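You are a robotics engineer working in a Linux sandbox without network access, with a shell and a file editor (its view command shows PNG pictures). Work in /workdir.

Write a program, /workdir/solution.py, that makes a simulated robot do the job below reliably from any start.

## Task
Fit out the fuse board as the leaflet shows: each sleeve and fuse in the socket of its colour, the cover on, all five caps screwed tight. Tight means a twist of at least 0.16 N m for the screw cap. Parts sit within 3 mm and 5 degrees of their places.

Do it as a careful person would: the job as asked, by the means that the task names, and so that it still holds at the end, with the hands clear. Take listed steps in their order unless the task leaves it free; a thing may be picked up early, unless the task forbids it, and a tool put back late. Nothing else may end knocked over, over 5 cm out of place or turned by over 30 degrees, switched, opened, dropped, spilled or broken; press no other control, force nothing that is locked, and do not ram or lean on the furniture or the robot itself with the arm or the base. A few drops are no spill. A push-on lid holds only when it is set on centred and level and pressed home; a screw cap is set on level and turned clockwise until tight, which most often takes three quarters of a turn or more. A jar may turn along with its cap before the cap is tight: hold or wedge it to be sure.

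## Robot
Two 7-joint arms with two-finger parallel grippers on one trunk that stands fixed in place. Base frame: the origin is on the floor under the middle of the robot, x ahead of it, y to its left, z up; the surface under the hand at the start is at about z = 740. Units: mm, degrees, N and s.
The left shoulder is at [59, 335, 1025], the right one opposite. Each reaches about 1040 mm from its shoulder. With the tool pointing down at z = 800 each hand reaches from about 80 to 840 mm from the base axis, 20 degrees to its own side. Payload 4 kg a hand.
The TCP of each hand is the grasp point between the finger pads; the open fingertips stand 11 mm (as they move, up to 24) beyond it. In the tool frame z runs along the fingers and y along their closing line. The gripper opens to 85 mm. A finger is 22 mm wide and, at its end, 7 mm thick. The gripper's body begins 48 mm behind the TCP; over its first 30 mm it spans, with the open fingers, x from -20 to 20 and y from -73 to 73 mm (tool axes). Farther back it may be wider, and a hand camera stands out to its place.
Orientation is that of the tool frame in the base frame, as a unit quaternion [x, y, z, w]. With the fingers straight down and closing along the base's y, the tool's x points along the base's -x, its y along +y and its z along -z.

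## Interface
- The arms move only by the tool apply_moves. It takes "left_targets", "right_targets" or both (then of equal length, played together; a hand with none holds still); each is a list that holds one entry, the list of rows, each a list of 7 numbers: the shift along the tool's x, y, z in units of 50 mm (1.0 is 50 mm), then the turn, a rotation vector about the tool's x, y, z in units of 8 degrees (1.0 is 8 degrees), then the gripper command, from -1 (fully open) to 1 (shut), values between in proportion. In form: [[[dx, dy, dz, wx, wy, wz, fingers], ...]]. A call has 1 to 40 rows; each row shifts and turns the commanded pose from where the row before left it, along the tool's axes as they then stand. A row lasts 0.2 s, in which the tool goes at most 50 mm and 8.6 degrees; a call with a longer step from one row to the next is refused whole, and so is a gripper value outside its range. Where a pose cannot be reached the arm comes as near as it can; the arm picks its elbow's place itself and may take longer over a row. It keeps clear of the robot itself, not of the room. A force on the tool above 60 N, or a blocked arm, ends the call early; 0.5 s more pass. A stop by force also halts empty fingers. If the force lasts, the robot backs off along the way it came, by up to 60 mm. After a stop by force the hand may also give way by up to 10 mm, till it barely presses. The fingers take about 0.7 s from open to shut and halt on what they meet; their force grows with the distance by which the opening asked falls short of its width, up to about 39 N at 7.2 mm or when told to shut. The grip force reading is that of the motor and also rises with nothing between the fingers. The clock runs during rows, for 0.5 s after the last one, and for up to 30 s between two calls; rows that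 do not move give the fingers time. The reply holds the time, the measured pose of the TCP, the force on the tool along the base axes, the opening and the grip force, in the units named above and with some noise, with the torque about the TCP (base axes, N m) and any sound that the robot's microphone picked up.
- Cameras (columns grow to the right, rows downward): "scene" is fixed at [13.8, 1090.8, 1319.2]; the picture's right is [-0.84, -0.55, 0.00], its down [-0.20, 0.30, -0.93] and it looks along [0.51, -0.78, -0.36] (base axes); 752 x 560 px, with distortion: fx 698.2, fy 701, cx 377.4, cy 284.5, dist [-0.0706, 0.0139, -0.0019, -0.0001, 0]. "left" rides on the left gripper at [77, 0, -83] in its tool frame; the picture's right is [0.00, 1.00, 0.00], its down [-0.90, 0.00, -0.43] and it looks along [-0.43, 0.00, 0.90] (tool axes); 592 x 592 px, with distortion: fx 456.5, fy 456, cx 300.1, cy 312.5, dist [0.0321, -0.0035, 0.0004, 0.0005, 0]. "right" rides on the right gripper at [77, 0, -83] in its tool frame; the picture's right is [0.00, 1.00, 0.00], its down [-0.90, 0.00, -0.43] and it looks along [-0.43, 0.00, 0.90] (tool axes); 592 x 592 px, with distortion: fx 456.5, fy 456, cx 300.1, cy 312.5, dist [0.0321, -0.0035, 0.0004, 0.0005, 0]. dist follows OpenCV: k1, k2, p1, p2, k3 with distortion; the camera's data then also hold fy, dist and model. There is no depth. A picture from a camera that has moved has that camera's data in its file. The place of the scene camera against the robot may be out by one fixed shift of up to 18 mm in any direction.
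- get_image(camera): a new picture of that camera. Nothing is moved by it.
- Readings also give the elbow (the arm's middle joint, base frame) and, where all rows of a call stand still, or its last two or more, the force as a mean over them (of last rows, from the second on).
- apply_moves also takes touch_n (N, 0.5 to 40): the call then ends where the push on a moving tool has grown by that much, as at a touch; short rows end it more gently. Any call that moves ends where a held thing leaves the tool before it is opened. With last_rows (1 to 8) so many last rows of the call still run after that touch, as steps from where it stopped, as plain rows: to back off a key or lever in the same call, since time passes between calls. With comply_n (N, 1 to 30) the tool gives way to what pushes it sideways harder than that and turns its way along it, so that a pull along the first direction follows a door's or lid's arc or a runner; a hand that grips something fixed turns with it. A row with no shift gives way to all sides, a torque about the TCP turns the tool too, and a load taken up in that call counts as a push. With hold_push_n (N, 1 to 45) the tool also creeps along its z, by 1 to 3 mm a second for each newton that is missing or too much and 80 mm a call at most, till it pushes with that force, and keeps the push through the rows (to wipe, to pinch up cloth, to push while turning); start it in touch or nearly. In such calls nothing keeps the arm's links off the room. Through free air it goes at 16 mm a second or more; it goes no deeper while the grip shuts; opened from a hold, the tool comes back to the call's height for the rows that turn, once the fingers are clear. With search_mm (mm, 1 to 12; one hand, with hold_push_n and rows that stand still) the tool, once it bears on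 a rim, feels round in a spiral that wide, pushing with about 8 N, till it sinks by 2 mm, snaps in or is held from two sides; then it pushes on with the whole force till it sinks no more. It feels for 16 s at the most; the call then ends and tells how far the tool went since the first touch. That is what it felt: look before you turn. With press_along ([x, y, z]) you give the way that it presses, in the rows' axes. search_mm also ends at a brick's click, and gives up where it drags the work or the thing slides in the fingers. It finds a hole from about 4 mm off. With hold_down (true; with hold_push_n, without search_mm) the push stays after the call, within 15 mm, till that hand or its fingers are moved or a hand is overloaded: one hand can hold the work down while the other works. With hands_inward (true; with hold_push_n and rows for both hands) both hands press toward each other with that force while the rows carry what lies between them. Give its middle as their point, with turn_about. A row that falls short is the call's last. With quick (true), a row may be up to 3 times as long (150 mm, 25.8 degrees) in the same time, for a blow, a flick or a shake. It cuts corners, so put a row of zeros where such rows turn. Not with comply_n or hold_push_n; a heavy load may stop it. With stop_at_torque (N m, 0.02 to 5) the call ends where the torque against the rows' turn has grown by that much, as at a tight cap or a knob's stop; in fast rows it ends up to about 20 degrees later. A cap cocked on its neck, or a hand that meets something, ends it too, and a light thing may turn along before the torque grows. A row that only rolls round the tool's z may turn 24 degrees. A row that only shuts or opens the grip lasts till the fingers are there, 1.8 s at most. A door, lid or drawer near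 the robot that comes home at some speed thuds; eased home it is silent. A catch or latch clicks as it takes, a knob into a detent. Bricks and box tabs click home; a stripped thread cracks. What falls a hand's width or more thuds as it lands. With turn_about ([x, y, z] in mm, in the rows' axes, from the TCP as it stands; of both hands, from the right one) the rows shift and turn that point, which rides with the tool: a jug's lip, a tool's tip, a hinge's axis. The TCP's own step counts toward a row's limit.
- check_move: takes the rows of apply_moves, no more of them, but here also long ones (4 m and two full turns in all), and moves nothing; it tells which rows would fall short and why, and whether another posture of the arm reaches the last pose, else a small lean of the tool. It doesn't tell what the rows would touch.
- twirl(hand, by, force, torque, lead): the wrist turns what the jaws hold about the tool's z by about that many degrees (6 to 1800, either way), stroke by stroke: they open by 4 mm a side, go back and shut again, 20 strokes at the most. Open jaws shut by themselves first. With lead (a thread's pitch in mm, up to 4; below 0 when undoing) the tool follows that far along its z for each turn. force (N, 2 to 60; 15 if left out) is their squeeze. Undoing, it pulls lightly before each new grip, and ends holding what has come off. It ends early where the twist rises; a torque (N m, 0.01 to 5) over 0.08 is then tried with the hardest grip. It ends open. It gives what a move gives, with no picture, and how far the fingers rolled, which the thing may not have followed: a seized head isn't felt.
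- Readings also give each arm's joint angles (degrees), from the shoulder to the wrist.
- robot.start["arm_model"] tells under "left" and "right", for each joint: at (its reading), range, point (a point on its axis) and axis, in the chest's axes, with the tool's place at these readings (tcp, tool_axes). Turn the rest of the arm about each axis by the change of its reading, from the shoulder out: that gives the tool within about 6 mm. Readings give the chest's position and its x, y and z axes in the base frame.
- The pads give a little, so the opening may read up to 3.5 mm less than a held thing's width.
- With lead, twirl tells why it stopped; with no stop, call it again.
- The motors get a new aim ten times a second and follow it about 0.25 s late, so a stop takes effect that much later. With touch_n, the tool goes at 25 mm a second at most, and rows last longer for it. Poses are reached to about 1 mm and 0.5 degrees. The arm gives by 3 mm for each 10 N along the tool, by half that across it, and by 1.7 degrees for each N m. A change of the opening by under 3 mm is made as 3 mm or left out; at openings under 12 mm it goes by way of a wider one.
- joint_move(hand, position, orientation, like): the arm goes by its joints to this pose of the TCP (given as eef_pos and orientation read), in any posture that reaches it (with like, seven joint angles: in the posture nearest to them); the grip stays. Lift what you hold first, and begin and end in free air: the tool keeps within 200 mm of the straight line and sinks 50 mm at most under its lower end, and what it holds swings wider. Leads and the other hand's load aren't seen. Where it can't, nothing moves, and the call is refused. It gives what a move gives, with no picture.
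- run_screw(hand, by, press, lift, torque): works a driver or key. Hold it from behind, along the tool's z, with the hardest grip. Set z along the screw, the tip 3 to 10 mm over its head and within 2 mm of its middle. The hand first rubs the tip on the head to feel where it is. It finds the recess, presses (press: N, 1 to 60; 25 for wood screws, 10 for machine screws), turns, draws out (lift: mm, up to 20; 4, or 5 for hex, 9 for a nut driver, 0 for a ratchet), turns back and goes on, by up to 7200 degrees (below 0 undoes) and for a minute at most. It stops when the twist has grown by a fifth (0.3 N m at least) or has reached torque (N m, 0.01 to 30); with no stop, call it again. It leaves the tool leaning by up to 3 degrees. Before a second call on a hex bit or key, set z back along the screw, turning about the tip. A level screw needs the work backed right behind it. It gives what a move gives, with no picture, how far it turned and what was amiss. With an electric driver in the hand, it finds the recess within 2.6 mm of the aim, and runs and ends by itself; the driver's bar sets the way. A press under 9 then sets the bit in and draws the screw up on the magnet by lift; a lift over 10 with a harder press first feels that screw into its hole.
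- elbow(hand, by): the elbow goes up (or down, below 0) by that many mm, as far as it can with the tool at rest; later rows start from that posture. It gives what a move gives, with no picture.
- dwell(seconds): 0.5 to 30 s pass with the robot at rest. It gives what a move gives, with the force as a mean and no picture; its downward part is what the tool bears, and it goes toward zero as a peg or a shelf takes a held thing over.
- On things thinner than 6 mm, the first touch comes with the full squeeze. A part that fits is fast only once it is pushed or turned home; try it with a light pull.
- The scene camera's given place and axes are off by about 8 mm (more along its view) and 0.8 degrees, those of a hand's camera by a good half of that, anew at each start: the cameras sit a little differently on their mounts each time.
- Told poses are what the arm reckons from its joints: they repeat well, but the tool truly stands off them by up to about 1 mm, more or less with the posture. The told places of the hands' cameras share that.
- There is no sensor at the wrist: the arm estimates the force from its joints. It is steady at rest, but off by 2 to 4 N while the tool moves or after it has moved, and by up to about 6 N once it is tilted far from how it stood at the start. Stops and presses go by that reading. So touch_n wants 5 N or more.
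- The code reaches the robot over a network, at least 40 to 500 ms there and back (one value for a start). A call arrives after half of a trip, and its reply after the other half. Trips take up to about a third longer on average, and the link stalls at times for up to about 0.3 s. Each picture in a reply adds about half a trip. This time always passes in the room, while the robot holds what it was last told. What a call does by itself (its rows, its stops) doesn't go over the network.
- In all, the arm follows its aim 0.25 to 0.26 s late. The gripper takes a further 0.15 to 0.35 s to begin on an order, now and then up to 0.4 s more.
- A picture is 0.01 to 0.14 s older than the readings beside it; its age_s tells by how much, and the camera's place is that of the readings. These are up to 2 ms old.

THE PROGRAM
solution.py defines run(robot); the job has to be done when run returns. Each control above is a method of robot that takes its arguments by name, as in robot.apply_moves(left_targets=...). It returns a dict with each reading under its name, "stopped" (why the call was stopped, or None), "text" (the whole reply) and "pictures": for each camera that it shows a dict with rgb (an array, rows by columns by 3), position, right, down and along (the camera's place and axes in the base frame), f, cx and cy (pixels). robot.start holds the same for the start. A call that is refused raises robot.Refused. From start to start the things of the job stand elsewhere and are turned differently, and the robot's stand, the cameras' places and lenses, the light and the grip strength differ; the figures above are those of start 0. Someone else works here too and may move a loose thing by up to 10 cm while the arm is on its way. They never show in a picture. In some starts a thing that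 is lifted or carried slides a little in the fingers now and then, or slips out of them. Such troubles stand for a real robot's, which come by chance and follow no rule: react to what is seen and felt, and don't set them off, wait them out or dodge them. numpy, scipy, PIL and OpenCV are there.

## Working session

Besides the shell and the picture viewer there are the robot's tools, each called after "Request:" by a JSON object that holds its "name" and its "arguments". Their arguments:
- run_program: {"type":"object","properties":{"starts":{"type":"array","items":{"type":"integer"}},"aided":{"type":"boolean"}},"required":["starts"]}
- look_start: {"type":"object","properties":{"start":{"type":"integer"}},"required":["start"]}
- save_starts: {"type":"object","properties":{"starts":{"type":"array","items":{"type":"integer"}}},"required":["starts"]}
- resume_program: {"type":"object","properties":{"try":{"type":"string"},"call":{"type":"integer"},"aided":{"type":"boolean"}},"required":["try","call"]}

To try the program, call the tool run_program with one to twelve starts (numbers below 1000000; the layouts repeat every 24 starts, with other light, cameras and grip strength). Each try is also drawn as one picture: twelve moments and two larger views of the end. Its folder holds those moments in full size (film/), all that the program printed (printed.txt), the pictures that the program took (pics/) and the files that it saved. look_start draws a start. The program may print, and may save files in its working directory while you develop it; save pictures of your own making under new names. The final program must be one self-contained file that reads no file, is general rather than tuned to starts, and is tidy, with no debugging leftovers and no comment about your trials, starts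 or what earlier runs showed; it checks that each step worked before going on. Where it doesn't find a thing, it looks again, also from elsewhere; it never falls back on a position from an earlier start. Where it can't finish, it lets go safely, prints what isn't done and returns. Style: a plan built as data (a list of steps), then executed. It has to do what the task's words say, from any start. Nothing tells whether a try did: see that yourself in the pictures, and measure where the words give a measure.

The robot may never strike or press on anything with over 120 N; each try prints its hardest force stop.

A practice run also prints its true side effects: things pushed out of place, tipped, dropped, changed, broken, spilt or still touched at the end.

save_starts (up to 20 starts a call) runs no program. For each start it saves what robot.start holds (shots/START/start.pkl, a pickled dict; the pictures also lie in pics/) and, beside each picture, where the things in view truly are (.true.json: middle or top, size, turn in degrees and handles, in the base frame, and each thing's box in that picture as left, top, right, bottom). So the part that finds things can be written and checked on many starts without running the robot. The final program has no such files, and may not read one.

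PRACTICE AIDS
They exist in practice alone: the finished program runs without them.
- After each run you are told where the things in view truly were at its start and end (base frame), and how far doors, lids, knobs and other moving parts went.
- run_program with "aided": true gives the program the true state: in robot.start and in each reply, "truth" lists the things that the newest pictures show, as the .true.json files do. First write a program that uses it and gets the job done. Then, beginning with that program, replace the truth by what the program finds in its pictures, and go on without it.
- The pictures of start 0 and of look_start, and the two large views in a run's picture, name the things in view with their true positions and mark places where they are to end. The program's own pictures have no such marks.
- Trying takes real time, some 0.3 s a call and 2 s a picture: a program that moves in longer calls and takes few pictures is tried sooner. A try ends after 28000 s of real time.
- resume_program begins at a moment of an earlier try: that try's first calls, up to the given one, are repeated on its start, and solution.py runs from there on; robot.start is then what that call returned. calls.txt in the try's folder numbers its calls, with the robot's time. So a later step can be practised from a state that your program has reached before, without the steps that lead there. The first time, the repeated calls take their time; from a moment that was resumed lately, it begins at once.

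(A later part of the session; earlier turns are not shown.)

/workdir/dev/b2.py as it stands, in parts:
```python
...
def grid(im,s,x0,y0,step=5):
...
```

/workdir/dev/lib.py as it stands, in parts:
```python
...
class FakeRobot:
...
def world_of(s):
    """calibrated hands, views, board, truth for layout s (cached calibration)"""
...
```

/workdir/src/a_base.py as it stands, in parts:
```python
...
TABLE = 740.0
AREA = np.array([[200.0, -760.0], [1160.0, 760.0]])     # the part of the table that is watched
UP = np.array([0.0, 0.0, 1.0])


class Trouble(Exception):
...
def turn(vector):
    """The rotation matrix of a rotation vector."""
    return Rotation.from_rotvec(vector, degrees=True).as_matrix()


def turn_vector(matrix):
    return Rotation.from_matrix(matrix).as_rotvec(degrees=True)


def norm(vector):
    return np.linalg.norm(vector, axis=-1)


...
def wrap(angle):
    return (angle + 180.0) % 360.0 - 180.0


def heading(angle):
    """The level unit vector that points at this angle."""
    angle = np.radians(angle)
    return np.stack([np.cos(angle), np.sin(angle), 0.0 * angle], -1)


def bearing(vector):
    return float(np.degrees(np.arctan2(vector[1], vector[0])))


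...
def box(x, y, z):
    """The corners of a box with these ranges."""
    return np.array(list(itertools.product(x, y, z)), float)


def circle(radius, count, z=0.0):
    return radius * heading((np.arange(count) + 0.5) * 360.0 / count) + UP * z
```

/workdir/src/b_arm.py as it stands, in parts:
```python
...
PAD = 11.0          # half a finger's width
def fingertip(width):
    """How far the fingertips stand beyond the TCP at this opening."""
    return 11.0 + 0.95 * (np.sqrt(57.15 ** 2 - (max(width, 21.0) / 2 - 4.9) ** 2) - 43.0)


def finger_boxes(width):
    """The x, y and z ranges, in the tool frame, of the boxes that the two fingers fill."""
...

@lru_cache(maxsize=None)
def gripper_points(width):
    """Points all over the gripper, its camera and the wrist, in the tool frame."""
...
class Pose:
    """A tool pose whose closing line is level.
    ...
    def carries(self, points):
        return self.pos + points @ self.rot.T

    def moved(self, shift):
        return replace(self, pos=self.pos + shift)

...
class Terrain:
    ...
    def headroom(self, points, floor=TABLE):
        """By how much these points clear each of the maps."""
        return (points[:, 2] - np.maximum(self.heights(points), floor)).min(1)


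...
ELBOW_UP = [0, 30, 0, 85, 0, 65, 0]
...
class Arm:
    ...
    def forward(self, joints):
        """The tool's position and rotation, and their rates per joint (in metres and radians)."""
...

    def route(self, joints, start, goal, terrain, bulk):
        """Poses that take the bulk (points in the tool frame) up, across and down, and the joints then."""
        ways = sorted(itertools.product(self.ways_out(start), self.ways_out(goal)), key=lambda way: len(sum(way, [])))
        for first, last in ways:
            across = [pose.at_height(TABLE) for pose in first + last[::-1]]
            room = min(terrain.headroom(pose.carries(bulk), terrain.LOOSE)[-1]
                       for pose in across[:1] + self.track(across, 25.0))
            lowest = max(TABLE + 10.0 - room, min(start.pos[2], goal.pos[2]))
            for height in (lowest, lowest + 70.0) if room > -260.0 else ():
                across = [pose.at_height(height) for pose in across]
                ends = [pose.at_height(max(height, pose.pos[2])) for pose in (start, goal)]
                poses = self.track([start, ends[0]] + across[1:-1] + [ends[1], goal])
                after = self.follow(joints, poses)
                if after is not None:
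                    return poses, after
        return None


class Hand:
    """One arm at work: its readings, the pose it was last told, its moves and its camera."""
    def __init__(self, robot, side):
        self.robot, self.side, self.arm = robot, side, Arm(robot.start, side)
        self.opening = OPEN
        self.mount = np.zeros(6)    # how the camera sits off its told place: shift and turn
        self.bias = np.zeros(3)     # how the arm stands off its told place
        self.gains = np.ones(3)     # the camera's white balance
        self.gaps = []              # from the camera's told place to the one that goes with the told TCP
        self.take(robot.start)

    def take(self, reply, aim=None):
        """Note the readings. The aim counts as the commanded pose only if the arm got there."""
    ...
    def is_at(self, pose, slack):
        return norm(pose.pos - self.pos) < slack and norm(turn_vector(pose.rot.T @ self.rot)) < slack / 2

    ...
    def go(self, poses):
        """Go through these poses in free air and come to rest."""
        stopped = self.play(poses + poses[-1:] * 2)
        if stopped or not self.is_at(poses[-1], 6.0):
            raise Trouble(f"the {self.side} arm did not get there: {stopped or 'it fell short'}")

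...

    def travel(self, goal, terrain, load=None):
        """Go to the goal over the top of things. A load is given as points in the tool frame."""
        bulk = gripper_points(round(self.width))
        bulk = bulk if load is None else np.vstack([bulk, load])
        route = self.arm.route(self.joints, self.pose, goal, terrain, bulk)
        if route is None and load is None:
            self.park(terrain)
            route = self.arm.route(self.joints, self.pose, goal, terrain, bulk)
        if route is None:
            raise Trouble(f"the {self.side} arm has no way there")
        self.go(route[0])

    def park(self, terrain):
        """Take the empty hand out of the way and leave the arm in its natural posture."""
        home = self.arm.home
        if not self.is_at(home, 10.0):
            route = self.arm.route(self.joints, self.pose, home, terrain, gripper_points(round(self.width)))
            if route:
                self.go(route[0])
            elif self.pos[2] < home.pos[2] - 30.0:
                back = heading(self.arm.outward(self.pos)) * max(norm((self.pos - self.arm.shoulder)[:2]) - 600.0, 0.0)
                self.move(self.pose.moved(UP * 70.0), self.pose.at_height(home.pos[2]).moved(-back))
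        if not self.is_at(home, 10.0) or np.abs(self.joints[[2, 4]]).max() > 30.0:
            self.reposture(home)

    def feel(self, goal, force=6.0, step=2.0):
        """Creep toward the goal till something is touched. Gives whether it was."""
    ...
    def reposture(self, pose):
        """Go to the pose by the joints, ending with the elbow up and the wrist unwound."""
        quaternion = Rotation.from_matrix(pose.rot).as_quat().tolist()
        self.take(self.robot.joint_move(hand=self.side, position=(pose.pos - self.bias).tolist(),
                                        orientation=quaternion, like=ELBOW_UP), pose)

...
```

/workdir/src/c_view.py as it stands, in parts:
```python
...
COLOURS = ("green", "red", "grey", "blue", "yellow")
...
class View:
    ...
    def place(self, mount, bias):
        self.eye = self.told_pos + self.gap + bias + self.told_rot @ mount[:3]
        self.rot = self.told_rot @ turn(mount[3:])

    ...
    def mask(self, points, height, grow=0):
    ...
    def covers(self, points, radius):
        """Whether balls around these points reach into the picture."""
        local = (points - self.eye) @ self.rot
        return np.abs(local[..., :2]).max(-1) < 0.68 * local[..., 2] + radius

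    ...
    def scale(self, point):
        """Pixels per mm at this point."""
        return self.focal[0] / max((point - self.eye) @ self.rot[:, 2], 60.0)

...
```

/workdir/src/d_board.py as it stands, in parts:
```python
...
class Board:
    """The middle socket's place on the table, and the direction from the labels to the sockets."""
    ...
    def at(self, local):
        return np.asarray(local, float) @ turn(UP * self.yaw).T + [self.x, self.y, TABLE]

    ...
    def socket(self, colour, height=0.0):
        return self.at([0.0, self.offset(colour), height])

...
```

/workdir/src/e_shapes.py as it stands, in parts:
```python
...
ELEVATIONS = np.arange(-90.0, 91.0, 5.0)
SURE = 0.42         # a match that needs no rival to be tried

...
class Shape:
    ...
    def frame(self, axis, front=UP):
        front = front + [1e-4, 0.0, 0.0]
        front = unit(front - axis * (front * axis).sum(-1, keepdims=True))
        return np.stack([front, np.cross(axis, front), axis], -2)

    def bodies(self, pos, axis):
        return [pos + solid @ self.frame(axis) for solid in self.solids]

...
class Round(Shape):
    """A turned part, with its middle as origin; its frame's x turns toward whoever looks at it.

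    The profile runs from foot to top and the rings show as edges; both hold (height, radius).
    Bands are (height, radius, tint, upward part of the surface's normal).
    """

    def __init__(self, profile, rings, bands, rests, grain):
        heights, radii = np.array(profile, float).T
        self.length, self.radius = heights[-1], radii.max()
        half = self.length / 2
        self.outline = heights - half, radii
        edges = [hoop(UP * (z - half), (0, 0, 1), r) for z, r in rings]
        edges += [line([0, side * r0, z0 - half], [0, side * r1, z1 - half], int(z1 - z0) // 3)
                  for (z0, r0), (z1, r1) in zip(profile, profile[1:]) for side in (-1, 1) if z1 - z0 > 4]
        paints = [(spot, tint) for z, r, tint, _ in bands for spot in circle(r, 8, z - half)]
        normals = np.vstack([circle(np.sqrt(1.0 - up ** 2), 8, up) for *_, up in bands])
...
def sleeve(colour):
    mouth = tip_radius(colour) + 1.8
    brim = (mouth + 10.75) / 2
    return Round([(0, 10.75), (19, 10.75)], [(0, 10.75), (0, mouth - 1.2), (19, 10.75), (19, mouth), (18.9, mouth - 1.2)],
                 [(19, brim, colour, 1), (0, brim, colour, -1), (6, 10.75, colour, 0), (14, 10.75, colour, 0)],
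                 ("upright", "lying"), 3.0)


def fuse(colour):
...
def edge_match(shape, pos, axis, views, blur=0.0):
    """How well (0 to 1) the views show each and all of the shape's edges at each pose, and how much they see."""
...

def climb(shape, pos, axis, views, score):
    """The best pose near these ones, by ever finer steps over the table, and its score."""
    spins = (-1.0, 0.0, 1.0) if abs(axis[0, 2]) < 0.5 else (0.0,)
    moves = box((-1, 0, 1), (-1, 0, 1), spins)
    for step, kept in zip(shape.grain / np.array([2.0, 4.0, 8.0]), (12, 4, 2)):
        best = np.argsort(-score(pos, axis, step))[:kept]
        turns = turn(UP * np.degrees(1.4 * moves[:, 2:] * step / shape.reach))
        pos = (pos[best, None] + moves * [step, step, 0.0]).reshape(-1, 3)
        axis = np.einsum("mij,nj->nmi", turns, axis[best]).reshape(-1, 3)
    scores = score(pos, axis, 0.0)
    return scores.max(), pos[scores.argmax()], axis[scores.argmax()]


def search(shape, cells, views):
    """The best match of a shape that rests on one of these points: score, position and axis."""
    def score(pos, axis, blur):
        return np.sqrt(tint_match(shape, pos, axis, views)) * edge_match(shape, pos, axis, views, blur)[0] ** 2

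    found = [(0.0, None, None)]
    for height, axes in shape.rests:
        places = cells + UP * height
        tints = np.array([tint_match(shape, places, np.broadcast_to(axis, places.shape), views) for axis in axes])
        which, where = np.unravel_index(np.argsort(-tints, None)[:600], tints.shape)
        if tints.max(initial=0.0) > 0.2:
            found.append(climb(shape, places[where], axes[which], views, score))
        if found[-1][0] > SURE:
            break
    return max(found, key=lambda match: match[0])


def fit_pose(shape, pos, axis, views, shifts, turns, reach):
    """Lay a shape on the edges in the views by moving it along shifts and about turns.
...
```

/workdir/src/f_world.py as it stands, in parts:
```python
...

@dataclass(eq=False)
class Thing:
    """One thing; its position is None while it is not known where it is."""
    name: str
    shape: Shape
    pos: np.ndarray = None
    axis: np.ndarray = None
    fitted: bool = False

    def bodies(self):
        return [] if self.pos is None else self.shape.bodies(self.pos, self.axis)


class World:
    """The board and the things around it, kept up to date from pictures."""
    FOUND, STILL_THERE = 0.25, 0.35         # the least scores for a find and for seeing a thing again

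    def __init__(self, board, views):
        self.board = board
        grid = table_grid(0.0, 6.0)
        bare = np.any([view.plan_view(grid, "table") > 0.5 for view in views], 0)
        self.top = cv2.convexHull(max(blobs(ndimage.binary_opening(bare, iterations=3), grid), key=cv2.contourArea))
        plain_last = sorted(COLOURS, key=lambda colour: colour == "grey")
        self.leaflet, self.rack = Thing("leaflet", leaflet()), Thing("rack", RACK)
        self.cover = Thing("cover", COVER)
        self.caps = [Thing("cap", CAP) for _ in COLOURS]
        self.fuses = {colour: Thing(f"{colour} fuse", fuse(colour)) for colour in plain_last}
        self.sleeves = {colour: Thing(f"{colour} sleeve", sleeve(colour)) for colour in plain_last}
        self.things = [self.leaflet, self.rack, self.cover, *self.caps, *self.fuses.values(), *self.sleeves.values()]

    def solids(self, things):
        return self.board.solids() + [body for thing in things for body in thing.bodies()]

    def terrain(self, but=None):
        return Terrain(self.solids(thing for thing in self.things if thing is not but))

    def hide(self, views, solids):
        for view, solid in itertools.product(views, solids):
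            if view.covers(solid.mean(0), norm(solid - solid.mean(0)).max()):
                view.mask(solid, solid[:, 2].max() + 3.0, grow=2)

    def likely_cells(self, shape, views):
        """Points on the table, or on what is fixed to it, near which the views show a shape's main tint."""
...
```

```bash
cd /workdir
python - <<'E'
p='/workdir/src/b_arm.py'; t=open(p).read()
a=t.index("@lru_cache(maxsize=None)\ndef gripper_points"); b=t.index("@dataclass\nclass Pose")
t=t[:a]+'''def box_points(boxes, spacing):
    """Points all over the faces of boxes that are given by their ranges."""
    grids = [box(*(np.linspace(low, high, int((high - low) // spacing) + 2) for low, high in ranges))
             for ranges in boxes]
    return np.vstack([grid[((grid == grid.min(0)) | (grid == grid.max(0))).any(1)] for grid in grids])


@lru_cache(maxsize=None)
def finger_points(*widths):
    return box_points([ranges for width in widths for ranges in finger_boxes(width)], 8.0)


BODY = np.vstack([      # points on the gripper's body, its camera and the wrist
    box_points([((-22, 22), (-45, 45), (-100, -46)), ((-17, 17), (-75, 75), (-90, -57)),
                ((-56, -30), (-19, 19), (-119, -79)), ((66, 100), (-24, 24), (-116, -76)),
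                ((30, 80), (-48, 48), (-190, -110))], 16.0),
    *(circle(47.0, 16, z) for z in np.arange(-98.0, -330.0, -20.0))])


'''+t[b:]
t=t.replace('''        bulk = gripper_points(round(self.width))
        bulk = bulk if load is None else np.vstack([bulk, load])
        route = self.arm.route(self.joints, self.pose, goal, terrain, bulk)
        if route is None and load is None:
            self.park(terrain)
            route = self.arm.route(self.joints, self.pose, goal, terrain, bulk)
''','''        route = self.arm.route(self.joints, self.pose, goal, terrain, self.width, load)
        if route is None and not len(load):
            self.park(terrain)
            route = self.arm.route(self.joints, self.pose, goal, terrain, self.width)
''').replace("def travel(self, goal, terrain, load=None):","def travel(self, goal, terrain, load=()):")
t=t.replace("home, terrain, gripper_points(round(self.width)))","home, terrain, self.width)")
t=t.replace('''    def route(self, joints, start, goal, terrain, bulk):
        """Poses that take the bulk (points in the tool frame) up, across and down, and the joints then."""
''','''    def route(self, joints, start, goal, terrain, width, load=()):
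        """Poses that lead up, across and down to the goal, and the joints then; None if there is no way."""
        bulk = np.vstack([BODY, finger_points(round(width)), *load])
''')
open(p,'w').write(t)

p='/workdir/src/e_shapes.py'; t=open(p).read()
t=t.replace("SURE = 0.42","SURE = 0.35")
a=t.index("def climb"); b=t.index("def search")
t=t[:a]+'''def spread(pos, axis, shifts, spin, moves):
    """All poses that come of these ones by each move: multiples of two shifts and of one turn."""
    return ((pos[:, None] + moves[:, :2] @ shifts).reshape(-1, 3),
            np.einsum("mij,nj->nmi", turn(moves[:, 2:] * spin), axis).reshape(-1, 3))


def climb(shape, pos, axis, score, plane):
    """The best score and pose near these poses, by ever finer steps in a plane and turns within it."""
    pivot = np.cross(*plane)
    moves = box((-1, 0, 1), (-1, 0, 1), (-1, 0, 1) if abs(axis[0] @ pivot) < 0.7 else (0,))
    for step, kept in zip(shape.grain / np.array([2.0, 4.0, 8.0]), (12, 4, 2)):
        best = np.argsort(-score(pos, axis, step))[:kept]
        pos, axis = spread(pos[best], axis[best], plane * step, pivot * 80.0 * step / shape.reach, moves)
    scores = score(pos, axis, 0.0)
    return scores.max(), pos[scores.argmax()], axis[scores.argmax()]


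'''+t[b:]
t=t.replace("climb(shape, places[where], axes[which], views, score)","climb(shape, places[where], axes[which], score, LEVEL)")
open(p,'w').write(t)
p='/workdir/src/a_base.py'; t=open(p).read()
t=t.replace("UP = np.array([0.0, 0.0, 1.0])\n","UP = np.array([0.0, 0.0, 1.0])\nLEVEL = np.eye(3)[:2]\n")
open(p,'w').write(t)

p='/workdir/src/f_world.py'; t=open(p).read()
t=t.replace("FOUND, STILL_THERE = 0.25, 0.35 ","FOUND, STILL_THERE = 0.27, 0.42 ")
t=t.replace('''    def hide(self, views, solids):
        for view, solid in itertools.product(views, solids):
            if view.covers(solid.mean(0), norm(solid - solid.mean(0)).max()):
                view.mask(solid, solid[:, 2].max() + 3.0, grow=2)
''','''    def lost(self):
        return [thing for thing in self.things if thing.pos is None]

    @staticmethod
    def hide(views, solids, above=3.0):
        """Blank out these solids in the views, for all that is not this much above them."""
        for view, solid in itertools.product(views, solids):
            if view.covers(solid.mean(0), norm(solid - solid.mean(0)).max()):
                view.mask(solid, solid[:, 2].max() + above, grow=2)
''')
t+='''
    def check(self, thing, views):
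        """Measure a thing again if the views show its place; it is lost if it is not there."""
        views = [view for view in views if view.scale(thing.pos) > 0.9]
        if edge_match(thing.shape, thing.pos[None], thing.axis[None], views)[1] > 0.4:
            reach = min(3.0 * max(view.scale(thing.pos) for view in views), 9.0)
            pos, axis = fit_pose(thing.shape, thing.pos, thing.axis, views, 3.0 * LEVEL, 3.0 * UP, reach)
            there = edge_match(thing.shape, pos[None], axis[None], views)[0] > self.STILL_THERE
            thing.pos, thing.axis = (pos, axis) if there else (None, None)

    def observe(self, views):
        """Check the things that the views should show, then look in them for those that are lost."""
        self.hide(views, self.solids(thing for thing in self.things if thing.fitted))
        for thing in self.things:
            if thing.pos is not None and not thing.fitted:
                if thing is not self.leaflet:
                    self.check(thing, views)
                self.hide(views, thing.bodies())
        for thing in self.lost():
            score, pos, axis = search(thing.shape, self.likely_cells(thing.shape, views), views)
            if score > self.FOUND:
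                thing.pos, thing.axis = fit_pose(thing.shape, pos, axis, views, 3.0 * LEVEL, 3.0 * UP, 3.0)
                self.hide(views, thing.bodies())


'''
open(p,'w').write(t)

p='/workdir/src/e_shapes.py'; t=open(p).read()
t=t.replace('''    Bands are (height, radius, tint, upward part of the surface's normal).
    """

    def __init__(self, profile, rings, bands, rests, grain):
''','''    Bands are (height, radius, tint, upward part of the surface's normal).
    """

    def __init__(self, profile, rings, bands, rests, grain):
''')
open(p,'w').write(t)
E
cat > src/g_plan.py <<'E'
# -------------------------------------------------------------------- choosing the grips

HOVER = 62.0        # how far above its grip a hand stops to look
YAWS = np.arange(0.0, 360.0, 15.0)
TILTS = (0.0, 12.0, -12.0, 25.0, -25.0, 37.0, -35.0, 50.0, 60.0)


@dataclass
class Handling:
    """Where a kind of part is taken, measured along its axis from its middle; the first choices are the best."""
    flank: tuple        # the stretch that is as wide as the part
    levels: tuple       # the point that the fingers aim at
    depths: tuple       # how far the fingertips go past that point


@dataclass
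class Place:
    """Where a part is to be put, and how far above that it may be let go."""
    pos: np.ndarray
    axis: np.ndarray
    short: float = 2.0
    either_way: bool = False


@dataclass
class Hold:
    """How a part sits in the tool frame, and the openings at which it is held and let go."""
    pos: np.ndarray
    axis: np.ndarray
    width: float
    opening: float

    def placings(self, place):
        """The tool poses that put the part at a place."""
        lean, upright = bearing([-self.axis[2], self.axis[0]]), place.axis[2] > 0.5
        if abs(self.axis[1]) > 0.7:
            tilts = () if upright else (0.0, 25.0)
        else:
            tilts = (lean,) if upright else (wrap(lean - 90.0), wrap(lean + 90.0))
        for tilt in (tilt for tilt in tilts if -48.0 < tilt < 82.0):
            yaw = bearing(place.axis) - bearing(Pose(place.pos, 0.0, tilt).rot @ self.axis)
            for yaw in YAWS if upright else (yaw, yaw + 180.0)[:1 + place.either_way]:
                pose = Pose(place.pos + UP * place.short, yaw, tilt)
                yield pose.moved(-pose.rot @ self.pos)


@dataclass
class Move:
    """One hand takes a part at the pick pose and puts it at a place."""
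    hand: Hand
    pick: Pose
    hold: Hold
    place: Place


class Planner:
    """Finds the next move that brings one part toward its seat, among the things as they stand now."""

    def __init__(self, world, hands, part):
        self.hands, self.part, self.terrain = hands, part, world.terrain(but=part)

    def cost(self, hand, pose, hold):
        """How unwelcome a pose is for reach and room; infinite if it cannot be taken."""
        strain = max(hand.arm.strain(pose), hand.arm.strain(pose.moved(UP * HOVER)))
        if strain > 1.0:
            return np.inf
        room = self.terrain.headroom(pose.carries(finger_points(hold.width, hold.opening))) - 1.5
        if room[0] < 0.0:
            return np.inf
        body = self.terrain.headroom(pose.carries(BODY))[1:] - 6.0
        tight = 0.8 * (room[1] < 0.0) + 0.25 * (room[2] < 0.0) + 0.8 * (body[1] < 8.0)
        return np.inf if body[0] < 0.0 else 2.0 * strain ** 2 + tight + (pose.tilt / 60.0) ** 2

    def grips(self, pos, axis):
        """All ways to take the part in this pose: how much each is disliked, the tool's pose and the hold."""
        shape, handling = self.part.shape, self.part.handling
        flank = pos + np.linspace(*handling.flank, 31)[:, None] * axis
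        level = abs(axis[2]) < 0.7
        for yaw, tilt in itertools.product(bearing(axis) + YAWS[::6] if level else YAWS, TILTS):
            rot = Pose(pos, yaw, tilt).rot
            by_ends = abs(rot[:, 1] @ axis) > 0.7
            width = shape.length if by_ends else 2 * shape.radius
            choices = (0.0,) if by_ends else handling.levels, handling.depths, (6.5, 3.5)
            for ranks in itertools.product(*(range(len(choice)) for choice in choices)) if width < 70.0 else ():
                along, depth, gap = (choice[rank] for choice, rank in zip(choices, ranks))
                pose = Pose(pos + along * axis - rot[:, 2] * (fingertip(width) - depth), yaw, tilt)
                x, _, z = ((flank - pose.pos) @ rot).T
                if np.max(fingertip(width) - z, where=np.abs(x) < PAD - 1.0, initial=0.0) > 3.9:
                    hold = Hold((pos - pose.pos) @ rot, axis @ rot, width, width + 2 * gap)
                    yield 0.35 * sum(ranks) + by_ends, pose, hold

    def picks(self, pos, axis):
        rated = [(dislike + self.cost(hand, pose, hold) + self.detour(hand, pose), hand, pose, hold)
                 for dislike, pose, hold in self.grips(pos, axis) for hand in self.hands]
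        return sorted((pick for pick in rated if pick[0] < np.inf), key=lambda pick: pick[0])

    @staticmethod
    def detour(hand, pose):
        return 0.0 if hand.is_at(pose.moved(UP * HOVER), 14.0) else 0.5

    def placings(self, hand, hold, place):
        rated = [(self.cost(hand, pose, hold), pose) for pose in hold.placings(place)]
        return sorted((placing for placing in rated if placing[0] < np.inf), key=lambda placing: placing[0])

    def load(self, hold):
        return self.part.shape.bodies(hold.pos, hold.axis, np.array([0.0, 0.0, -1.0]))

    def carry(self, hand, joints, start, hold, place):
        """The best pose to which the arm can really bring the held part for this place, or None."""
        for _, pose in self.placings(hand, hold, place)[:5]:
            if hand.arm.route(joints, start, pose, self.terrain, hold.width, self.load(hold)):
                return pose
        return None

    def move(self, picks, place):
        """The best of these picks from which the part can be brought to a place, or None."""
        costs, options = {}, []
        for cost, hand, pose, hold in picks:
            key = hand, hold.opening, *np.round(hold.pos), *np.round(hold.axis, 1)
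            if key not in costs:
                costs[key] = min((cost for cost, _ in self.placings(hand, hold, place)), default=np.inf)
            if costs[key] < np.inf:
                options.append((cost + costs[key], hand, pose, hold))
        tried = set()
        for _, hand, pose, hold in sorted(options, key=lambda option: option[0]):
            if (hand, pose.yaw, pose.tilt) not in tried and len(tried) < 8:
                tried.add((hand, pose.yaw, pose.tilt))
                joints = hand.joints_at(pose, self.terrain, hold.opening)
                if joints is not None and self.carry(hand, joints, pose, hold, place):
                    return Move(hand, pose, hold, place)
        return None

    def stages(self):
        """Free places at which the part can be put down to be taken afresh, the handiest first."""
        shape = self.part.shape
        spots = box(np.arange(330.0, 640.0, 20.0), np.arange(-420.0, 421.0, 20.0), [TABLE])
        free = ndimage.distance_transform_edt(self.terrain.maps[0, ::4, ::4] <= TABLE) * 4.0
        room = free[tuple(((spots[:, :2] - AREA[0]) / 4.0).astype(int).T)] - shape.reach
        spots, room, chosen = spots[room > 15.0], room[room > 15.0], []
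        for middle in (0.0, -180.0, 180.0) if len(spots) else ():
            chosen.append(spots[np.argmin(norm(spots - [470.0, middle, TABLE]) - 3.0 * np.minimum(room, 55.0))])
        return [Place(spot + UP * height, axis) for height, axes in shape.rests[:2] for spot in chosen
                for axis in axes[::max(len(axes) // 6, 1)]]

    def next_move(self, seat):
        """The first move of the shortest way to the seat, which has up to two stops on the table; or None."""
        picks = self.picks(self.part.pos, self.part.axis)
        move = self.move(picks, seat)
        if move or not picks:
            return move
        reached = []
        for stage in self.stages():
            move = self.move(picks, stage)
            if move:
                reached.append((move, self.picks(stage.pos, stage.axis)))
                if self.move(reached[-1][1], seat):
                    return move
        for stage in self.stages() if reached else ():
            if self.move(self.picks(stage.pos, stage.axis), seat):
                for move, onward in reached:
                    if self.move(onward, stage):
                        return move
        return None


E
python - <<'E'
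p='/workdir/src/b_arm.py'; t=open(p).read()
t=t.replace('''    def park(self, terrain):''','''    def joints_at(self, goal, terrain, width):
        """The joints that the empty hand would come to at the goal, from here or from home; or None."""
        route = (self.arm.route(self.joints, self.pose, goal, terrain, width)
                 or self.arm.route(self.home_joints, self.arm.home, goal, terrain, width))
        return route[1] if route else None

    def park(self, terrain):''')
t=t.replace('''            self.reposture(home)
''','''            self.reposture(home)
        self.home_joints = self.joints
''')
t=t.replace("        self.take(robot.start)\n","        self.take(robot.start)\n        self.home_joints = self.joints\n")
open(p,'w').write(t)
p='/workdir/src/e_shapes.py'; t=open(p).read()
t=t.replace('''    def bodies(self, pos, axis):
        return [pos + solid @ self.frame(axis) for solid in self.solids]''','''    def bodies(self, pos, axis, up=UP):
        return [pos + solid @ self.frame(axis, up) for solid in self.solids]''')
open(p,'w').write(t)
p='/workdir/src/g_plan.py'; t=open(p).read()
a=t.index("@dataclass\nclass Handling"); b=t.index("@dataclass\nclass Place")
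h=t[a:b]; t=t[:a]+t[b:]; open(p,'w').write(t)
p='/workdir/src/f_world.py'; t=open(p).read()
t=t.replace("@dataclass(eq=False)\nclass Thing:",h+'''HANDLING = {"sleeve": Handling((-9.5, 9.5), (7.5, 2.0), (4.0, 1.0)),
            "cover": Handling((-75.0, 75.0), (0.0, 30.0, -30.0, 60.0, -60.0), (4.0, 0.0)),
            "fuse": Handling((-8.0, 19.0), (11.0, 5.0), (10.0, 6.0, 2.0)),
            "cap": Handling((-7.0, 20.0), (8.0, 14.0, 0.0), (11.0, 6.0))}


@dataclass(eq=False)
class Thing:''')
t=t.replace('''    name: str
    shape: Shape
''','''    kind: str
    shape: Shape
    colour: str = None
''')
t=t.replace('Thing(f"{colour} fuse", fuse(colour))','Thing("fuse", fuse(colour), colour)').replace('Thing(f"{colour} sleeve", sleeve(colour))','Thing("sleeve", sleeve(colour), colour)')
open(p,'w').write(t)
p='/workdir/src/g_plan.py'; t=open(p).read()
t=t.replace("self.part.handling","HANDLING[self.part.kind]"); open(p,'w').write(t)
E
cat >> dev/lib.py <<'E'
def found_world(s):
    """World of layout s from a cached detection (no views kept)"""
    c=f'data/world{s}.pkl'; st=pickle.load(open(f'data/{s}/start.pkl','rb'))
    if not os.path.exists(c):
        hands,views,b,tr=world_of(s); W=World(b,views[:12]); W.observe(views[:12])
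        pickle.dump(((b.x,b.y,b.yaw),W.top,[(t.pos,t.axis) for t in W.things]),open(c,'wb'))
    b,top,P=pickle.load(open(c,'rb'))
    class V:
        def plan_view(s,g,t): return np.ones(g.shape[:2])
    W=World(Board(*b),[V()]); W.top=top
    for t,(p,a) in zip(W.things,P): t.pos,t.axis=p,a
    hands=[Hand(FakeRobot(st),x) for x in ('left','right')]
    for h in hands:
        q=np.array(ELBOW_UP,float); q[0]=0
        for k in range(200):
            pos,rot,J=h.arm.forward(q); g=np.append((h.arm.home.pos-pos)/1000,np.radians(turn_vector(h.arm.home.rot@rot.T))); q=q+0.2*np.degrees(np.linalg.pinv(J)@g)+0.05*(np.eye(7)-np.linalg.pinv(J)@J)@(np.array(ELBOW_UP)-q)*[0,0,1,0,1,0,0]
        h.joints=h.home_joints=q; h.pos,h.rot=h.aim=h.arm.home.pos,h.arm.home.rot
    return W,hands
E
cat > dev/p1.py <<'E'
exec(open('/workdir/dev/lib.py').read())
def seats(W):
    b=W.board; L=[(W.sleeves[c],Place(b.socket(c,26.5),UP,7.6)) for c in COLOURS]+[(W.cover,Place(b.at([0,0,22.2]),heading(b.yaw+90),2,True))]
    return L+[(W.fuses[c],Place(b.socket(c,46),UP)) for c in COLOURS]+[(W.caps[i],Place(b.socket(c,61),UP)) for i,c in enumerate(COLOURS)]
def simulate(W,hands,tag):
    o=[]; t0=time.process_time()
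    for part,seat in seats(W):
        if part.pos is None: o.append('LOST'); continue
        d=''
        for k in range(4):
            P=Planner(W,hands,part); m=P.next_move(seat)
            if m is None: d+=' FAIL(%s %s %s picks %d)'%(part.kind,part.pos,part.axis,len(P.picks(part.pos,part.axis))); break
            d+='%s%.0f%s'%(m.hand.side[0],m.pick.tilt,'x' if abs(m.hold.axis[1])>.7 else '')+('' if m.place is seat else '>'); part.pos,part.axis=m.place.pos,m.place.axis
            if m.place is seat: break
        part.pos,part.axis,part.fitted=seat.pos-UP*9*(part.kind=='cap'),seat.axis,True; o.append(d)
    print(tag,'%.0fs'%(time.process_time()-t0),' '.join(o[:5]),'|',o[5],'|',' '.join(o[6:11]),'|',' '.join(o[11:]),flush=True)
if __name__=='__main__':
  for s in map(int,sys.argv[1:]): W,hands=found_world(s); simulate(W,hands,s)
E
export OMP_NUM_THREADS=1 OPENBLAS_NUM_THREADS=1; time (python dev/p1.py 0 1 2  > /tmp/a.txt 2>&1 & python dev/p1.py 12 13 17 > /tmp/b.txt 2>&1; wait); cat /tmp/a.txt /tmp/b.txt
```

```text
0 16s l0 l0 l0 l12>r0 l37>r0 | r12 | l25 l12 r25 r12 l25 | r0x>r-12 r-35 l-35 r25>l-12 r-25
1 12s l0 l0 l0 l0 l0 | l12 | l25 l0 l25 l12 l12 | l37x>r-25 r-25 r-35 l50 r50
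2 17s l0 l37>r0 l0 r0 l0>r0 | r0 | l12 l12 r12 l25 l25>l-12 | r25>l-25 r25>l-12 r12>l-12 r-35 r60
12 15s l0 l0 l0 l25>r0 l0>r0 | r12 | l25 l12 r37 l25 r25 | r-35 r-25 r50 r-25 r-35
13 18s l25>l0 l37>l0 r0 l0>r0 r0 | r37 | l12 l12 r12 l25 l25 | r-25 l50 r50 r-12 r50
17 13s l0 l0 l0 l0 r0 | r12 | l0 l0 l12 l12 l37 | l50 r-25 r25>r-25 r50 r-25
real	1m25.676s
user	2m46.202s
sys	0m0.863s
```

```bash
cd /workdir && export OMP_NUM_THREADS=1 OPENBLAS_NUM_THREADS=1; (python dev/p1.py 3 4 5 6 7 8 9 10 11 > /tmp/a.txt 2>&1 & python dev/p1.py 14 15 16 18 19 20 21 22 23 > /tmp/b.txt 2>&1; wait); cat /tmp/a.txt /tmp/b.txt; grep -h -m3 "" runs/010_start0/printed.txt | cut -c1-600; grep -rh "rolled" runs/01[01]_start0/printed.txt | head -5 | cut -c1-900
```

```text
3 19s l25>l0 r0 l37>r0 r0 l12>r0 | r12 | l12 r12 l12 l25 r25 | l50 r-25 r50 r37>l-12 r50x>l-12
4 12s l0 l0 l0 l0 l0 | l25 | l25 l0 l12 l12 l25 | l50 r60 r-35 r-25 l50
5 14s l0 l25>r0 r0 r0 r0 | r12 | l12 l12 l25 r25 r12 | r-25 r-25 r-35 r-12 r-25
6 15s l50>l0 l0 r37>l0 l0 l0 | l12 | l0 l25 l12 l12 l12 | r-25 r-35 r-25 r-25 r50
7 17s l0 l25>l0 l25>l0 l0 l0 | r37 | l-12 l0 l0 l0 l12 | r12>r-25 l-35 r-35 l-35 l50
8 12s l0 l0 l0 l37>l0 r0 | l25 | l0 l12 l12 l25 l37 | r25>r-25 r-12 r-25 l-35 r-12
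9 15s l25>l0 l0 l0 l0 l0 | l12 | l25 l0 l37 l0 l12 | r25x>l-25 r-25 r-12 r-25 r12>l-25
10 14s l0 l0 r0 r0 l0>r0 | l37 | l37 l12 l37 l25 r12 | r-12 r25x>l-12 r-12 r-12 r-35
11 15s l0 l25>l0 l0 l25>r0 l0 | r12 | l25 l0 l12 l12 l37 | r-12 r-25 r50 r50 l-35
14 13s l37>l0 l0 l0 l0 l0 | l25 | l0 l0 l12 l12 l37 | r25>l-25 r25x>r-25 l50 l50 r50
15 13s l0 l0 l0 l0 l0 | l12 | l0 l25 l0 l12 l25 | r-25 r25>r-12 r-12 r25>r-12 l50
16 11s l0 l0 l0 l0 l0 | l12 | l0 l25 l37 l12 l12 | r-12 r-12 r60 r50 r-25
18 13s l0 l0 l0 l0 l37>l0 | l12 | l0 l0 l0 l25 l12 | r-25 l50 r60 l50 r50
19 11s l0 l0 l0 l0 l0 | l12 | l0 l0 l0 l25 l12 | r-12 r-25 r60 r-35 r-35
20 15s l0 l25>r0 r0 r0 r0 | r12 | r12 l12 l12 l25 l25 | r-25 r-35 l50 r-25 r50
21 12s l0 l0 l0 r0 r0 | l12 | l0 l25 l25 l12 l12 | r-25 r25>r-25 r-12 r-12 l12x>l-12
22 14s l0 l25>l0 l0 l25>l0 l0 | l37 | l0 l37 l12 l12 l12 | r-12 l-25 r-12 l-35 r50
23 15s r25>l0 l0 l0 l0 l0 | l12 | l0 l0 l12 l25 r12 | l-12 r25>r-12 r25>l-12 r-35 r-12
pushed [649.7  30.2 811.6] ang [-0.3 -0. ] F [-3.9  0.1 16.4] w 20.9 None
    fuse_push ten amp fuse [648.0, 30.0, 786.0] tilt 0 yaw -33.0 [761.0, 811.0]
    fuse_done ten amp fuse [648.0, 30.0, 786.0] tilt 0 yaw -33.0 [761.0, 811.0]
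s rolled: 180.0
s rolled: 180.0
s rolled: 180.0
{'stopped': None, 'time': 249.4, 'fingers rolled': 240.0, 'strokes': 3} [-0.13, -0.31, -0.07]
TEXT ['chest position: [-0.0, -0.1, 1024.9]', 'chest axes: [[1.0, 0.0, 0.0], [0.0, 1.0, 0.0], [0.0, 0.0, 1.0]]', 'fingers rolled: 240.0', 'strokes: 3']
```

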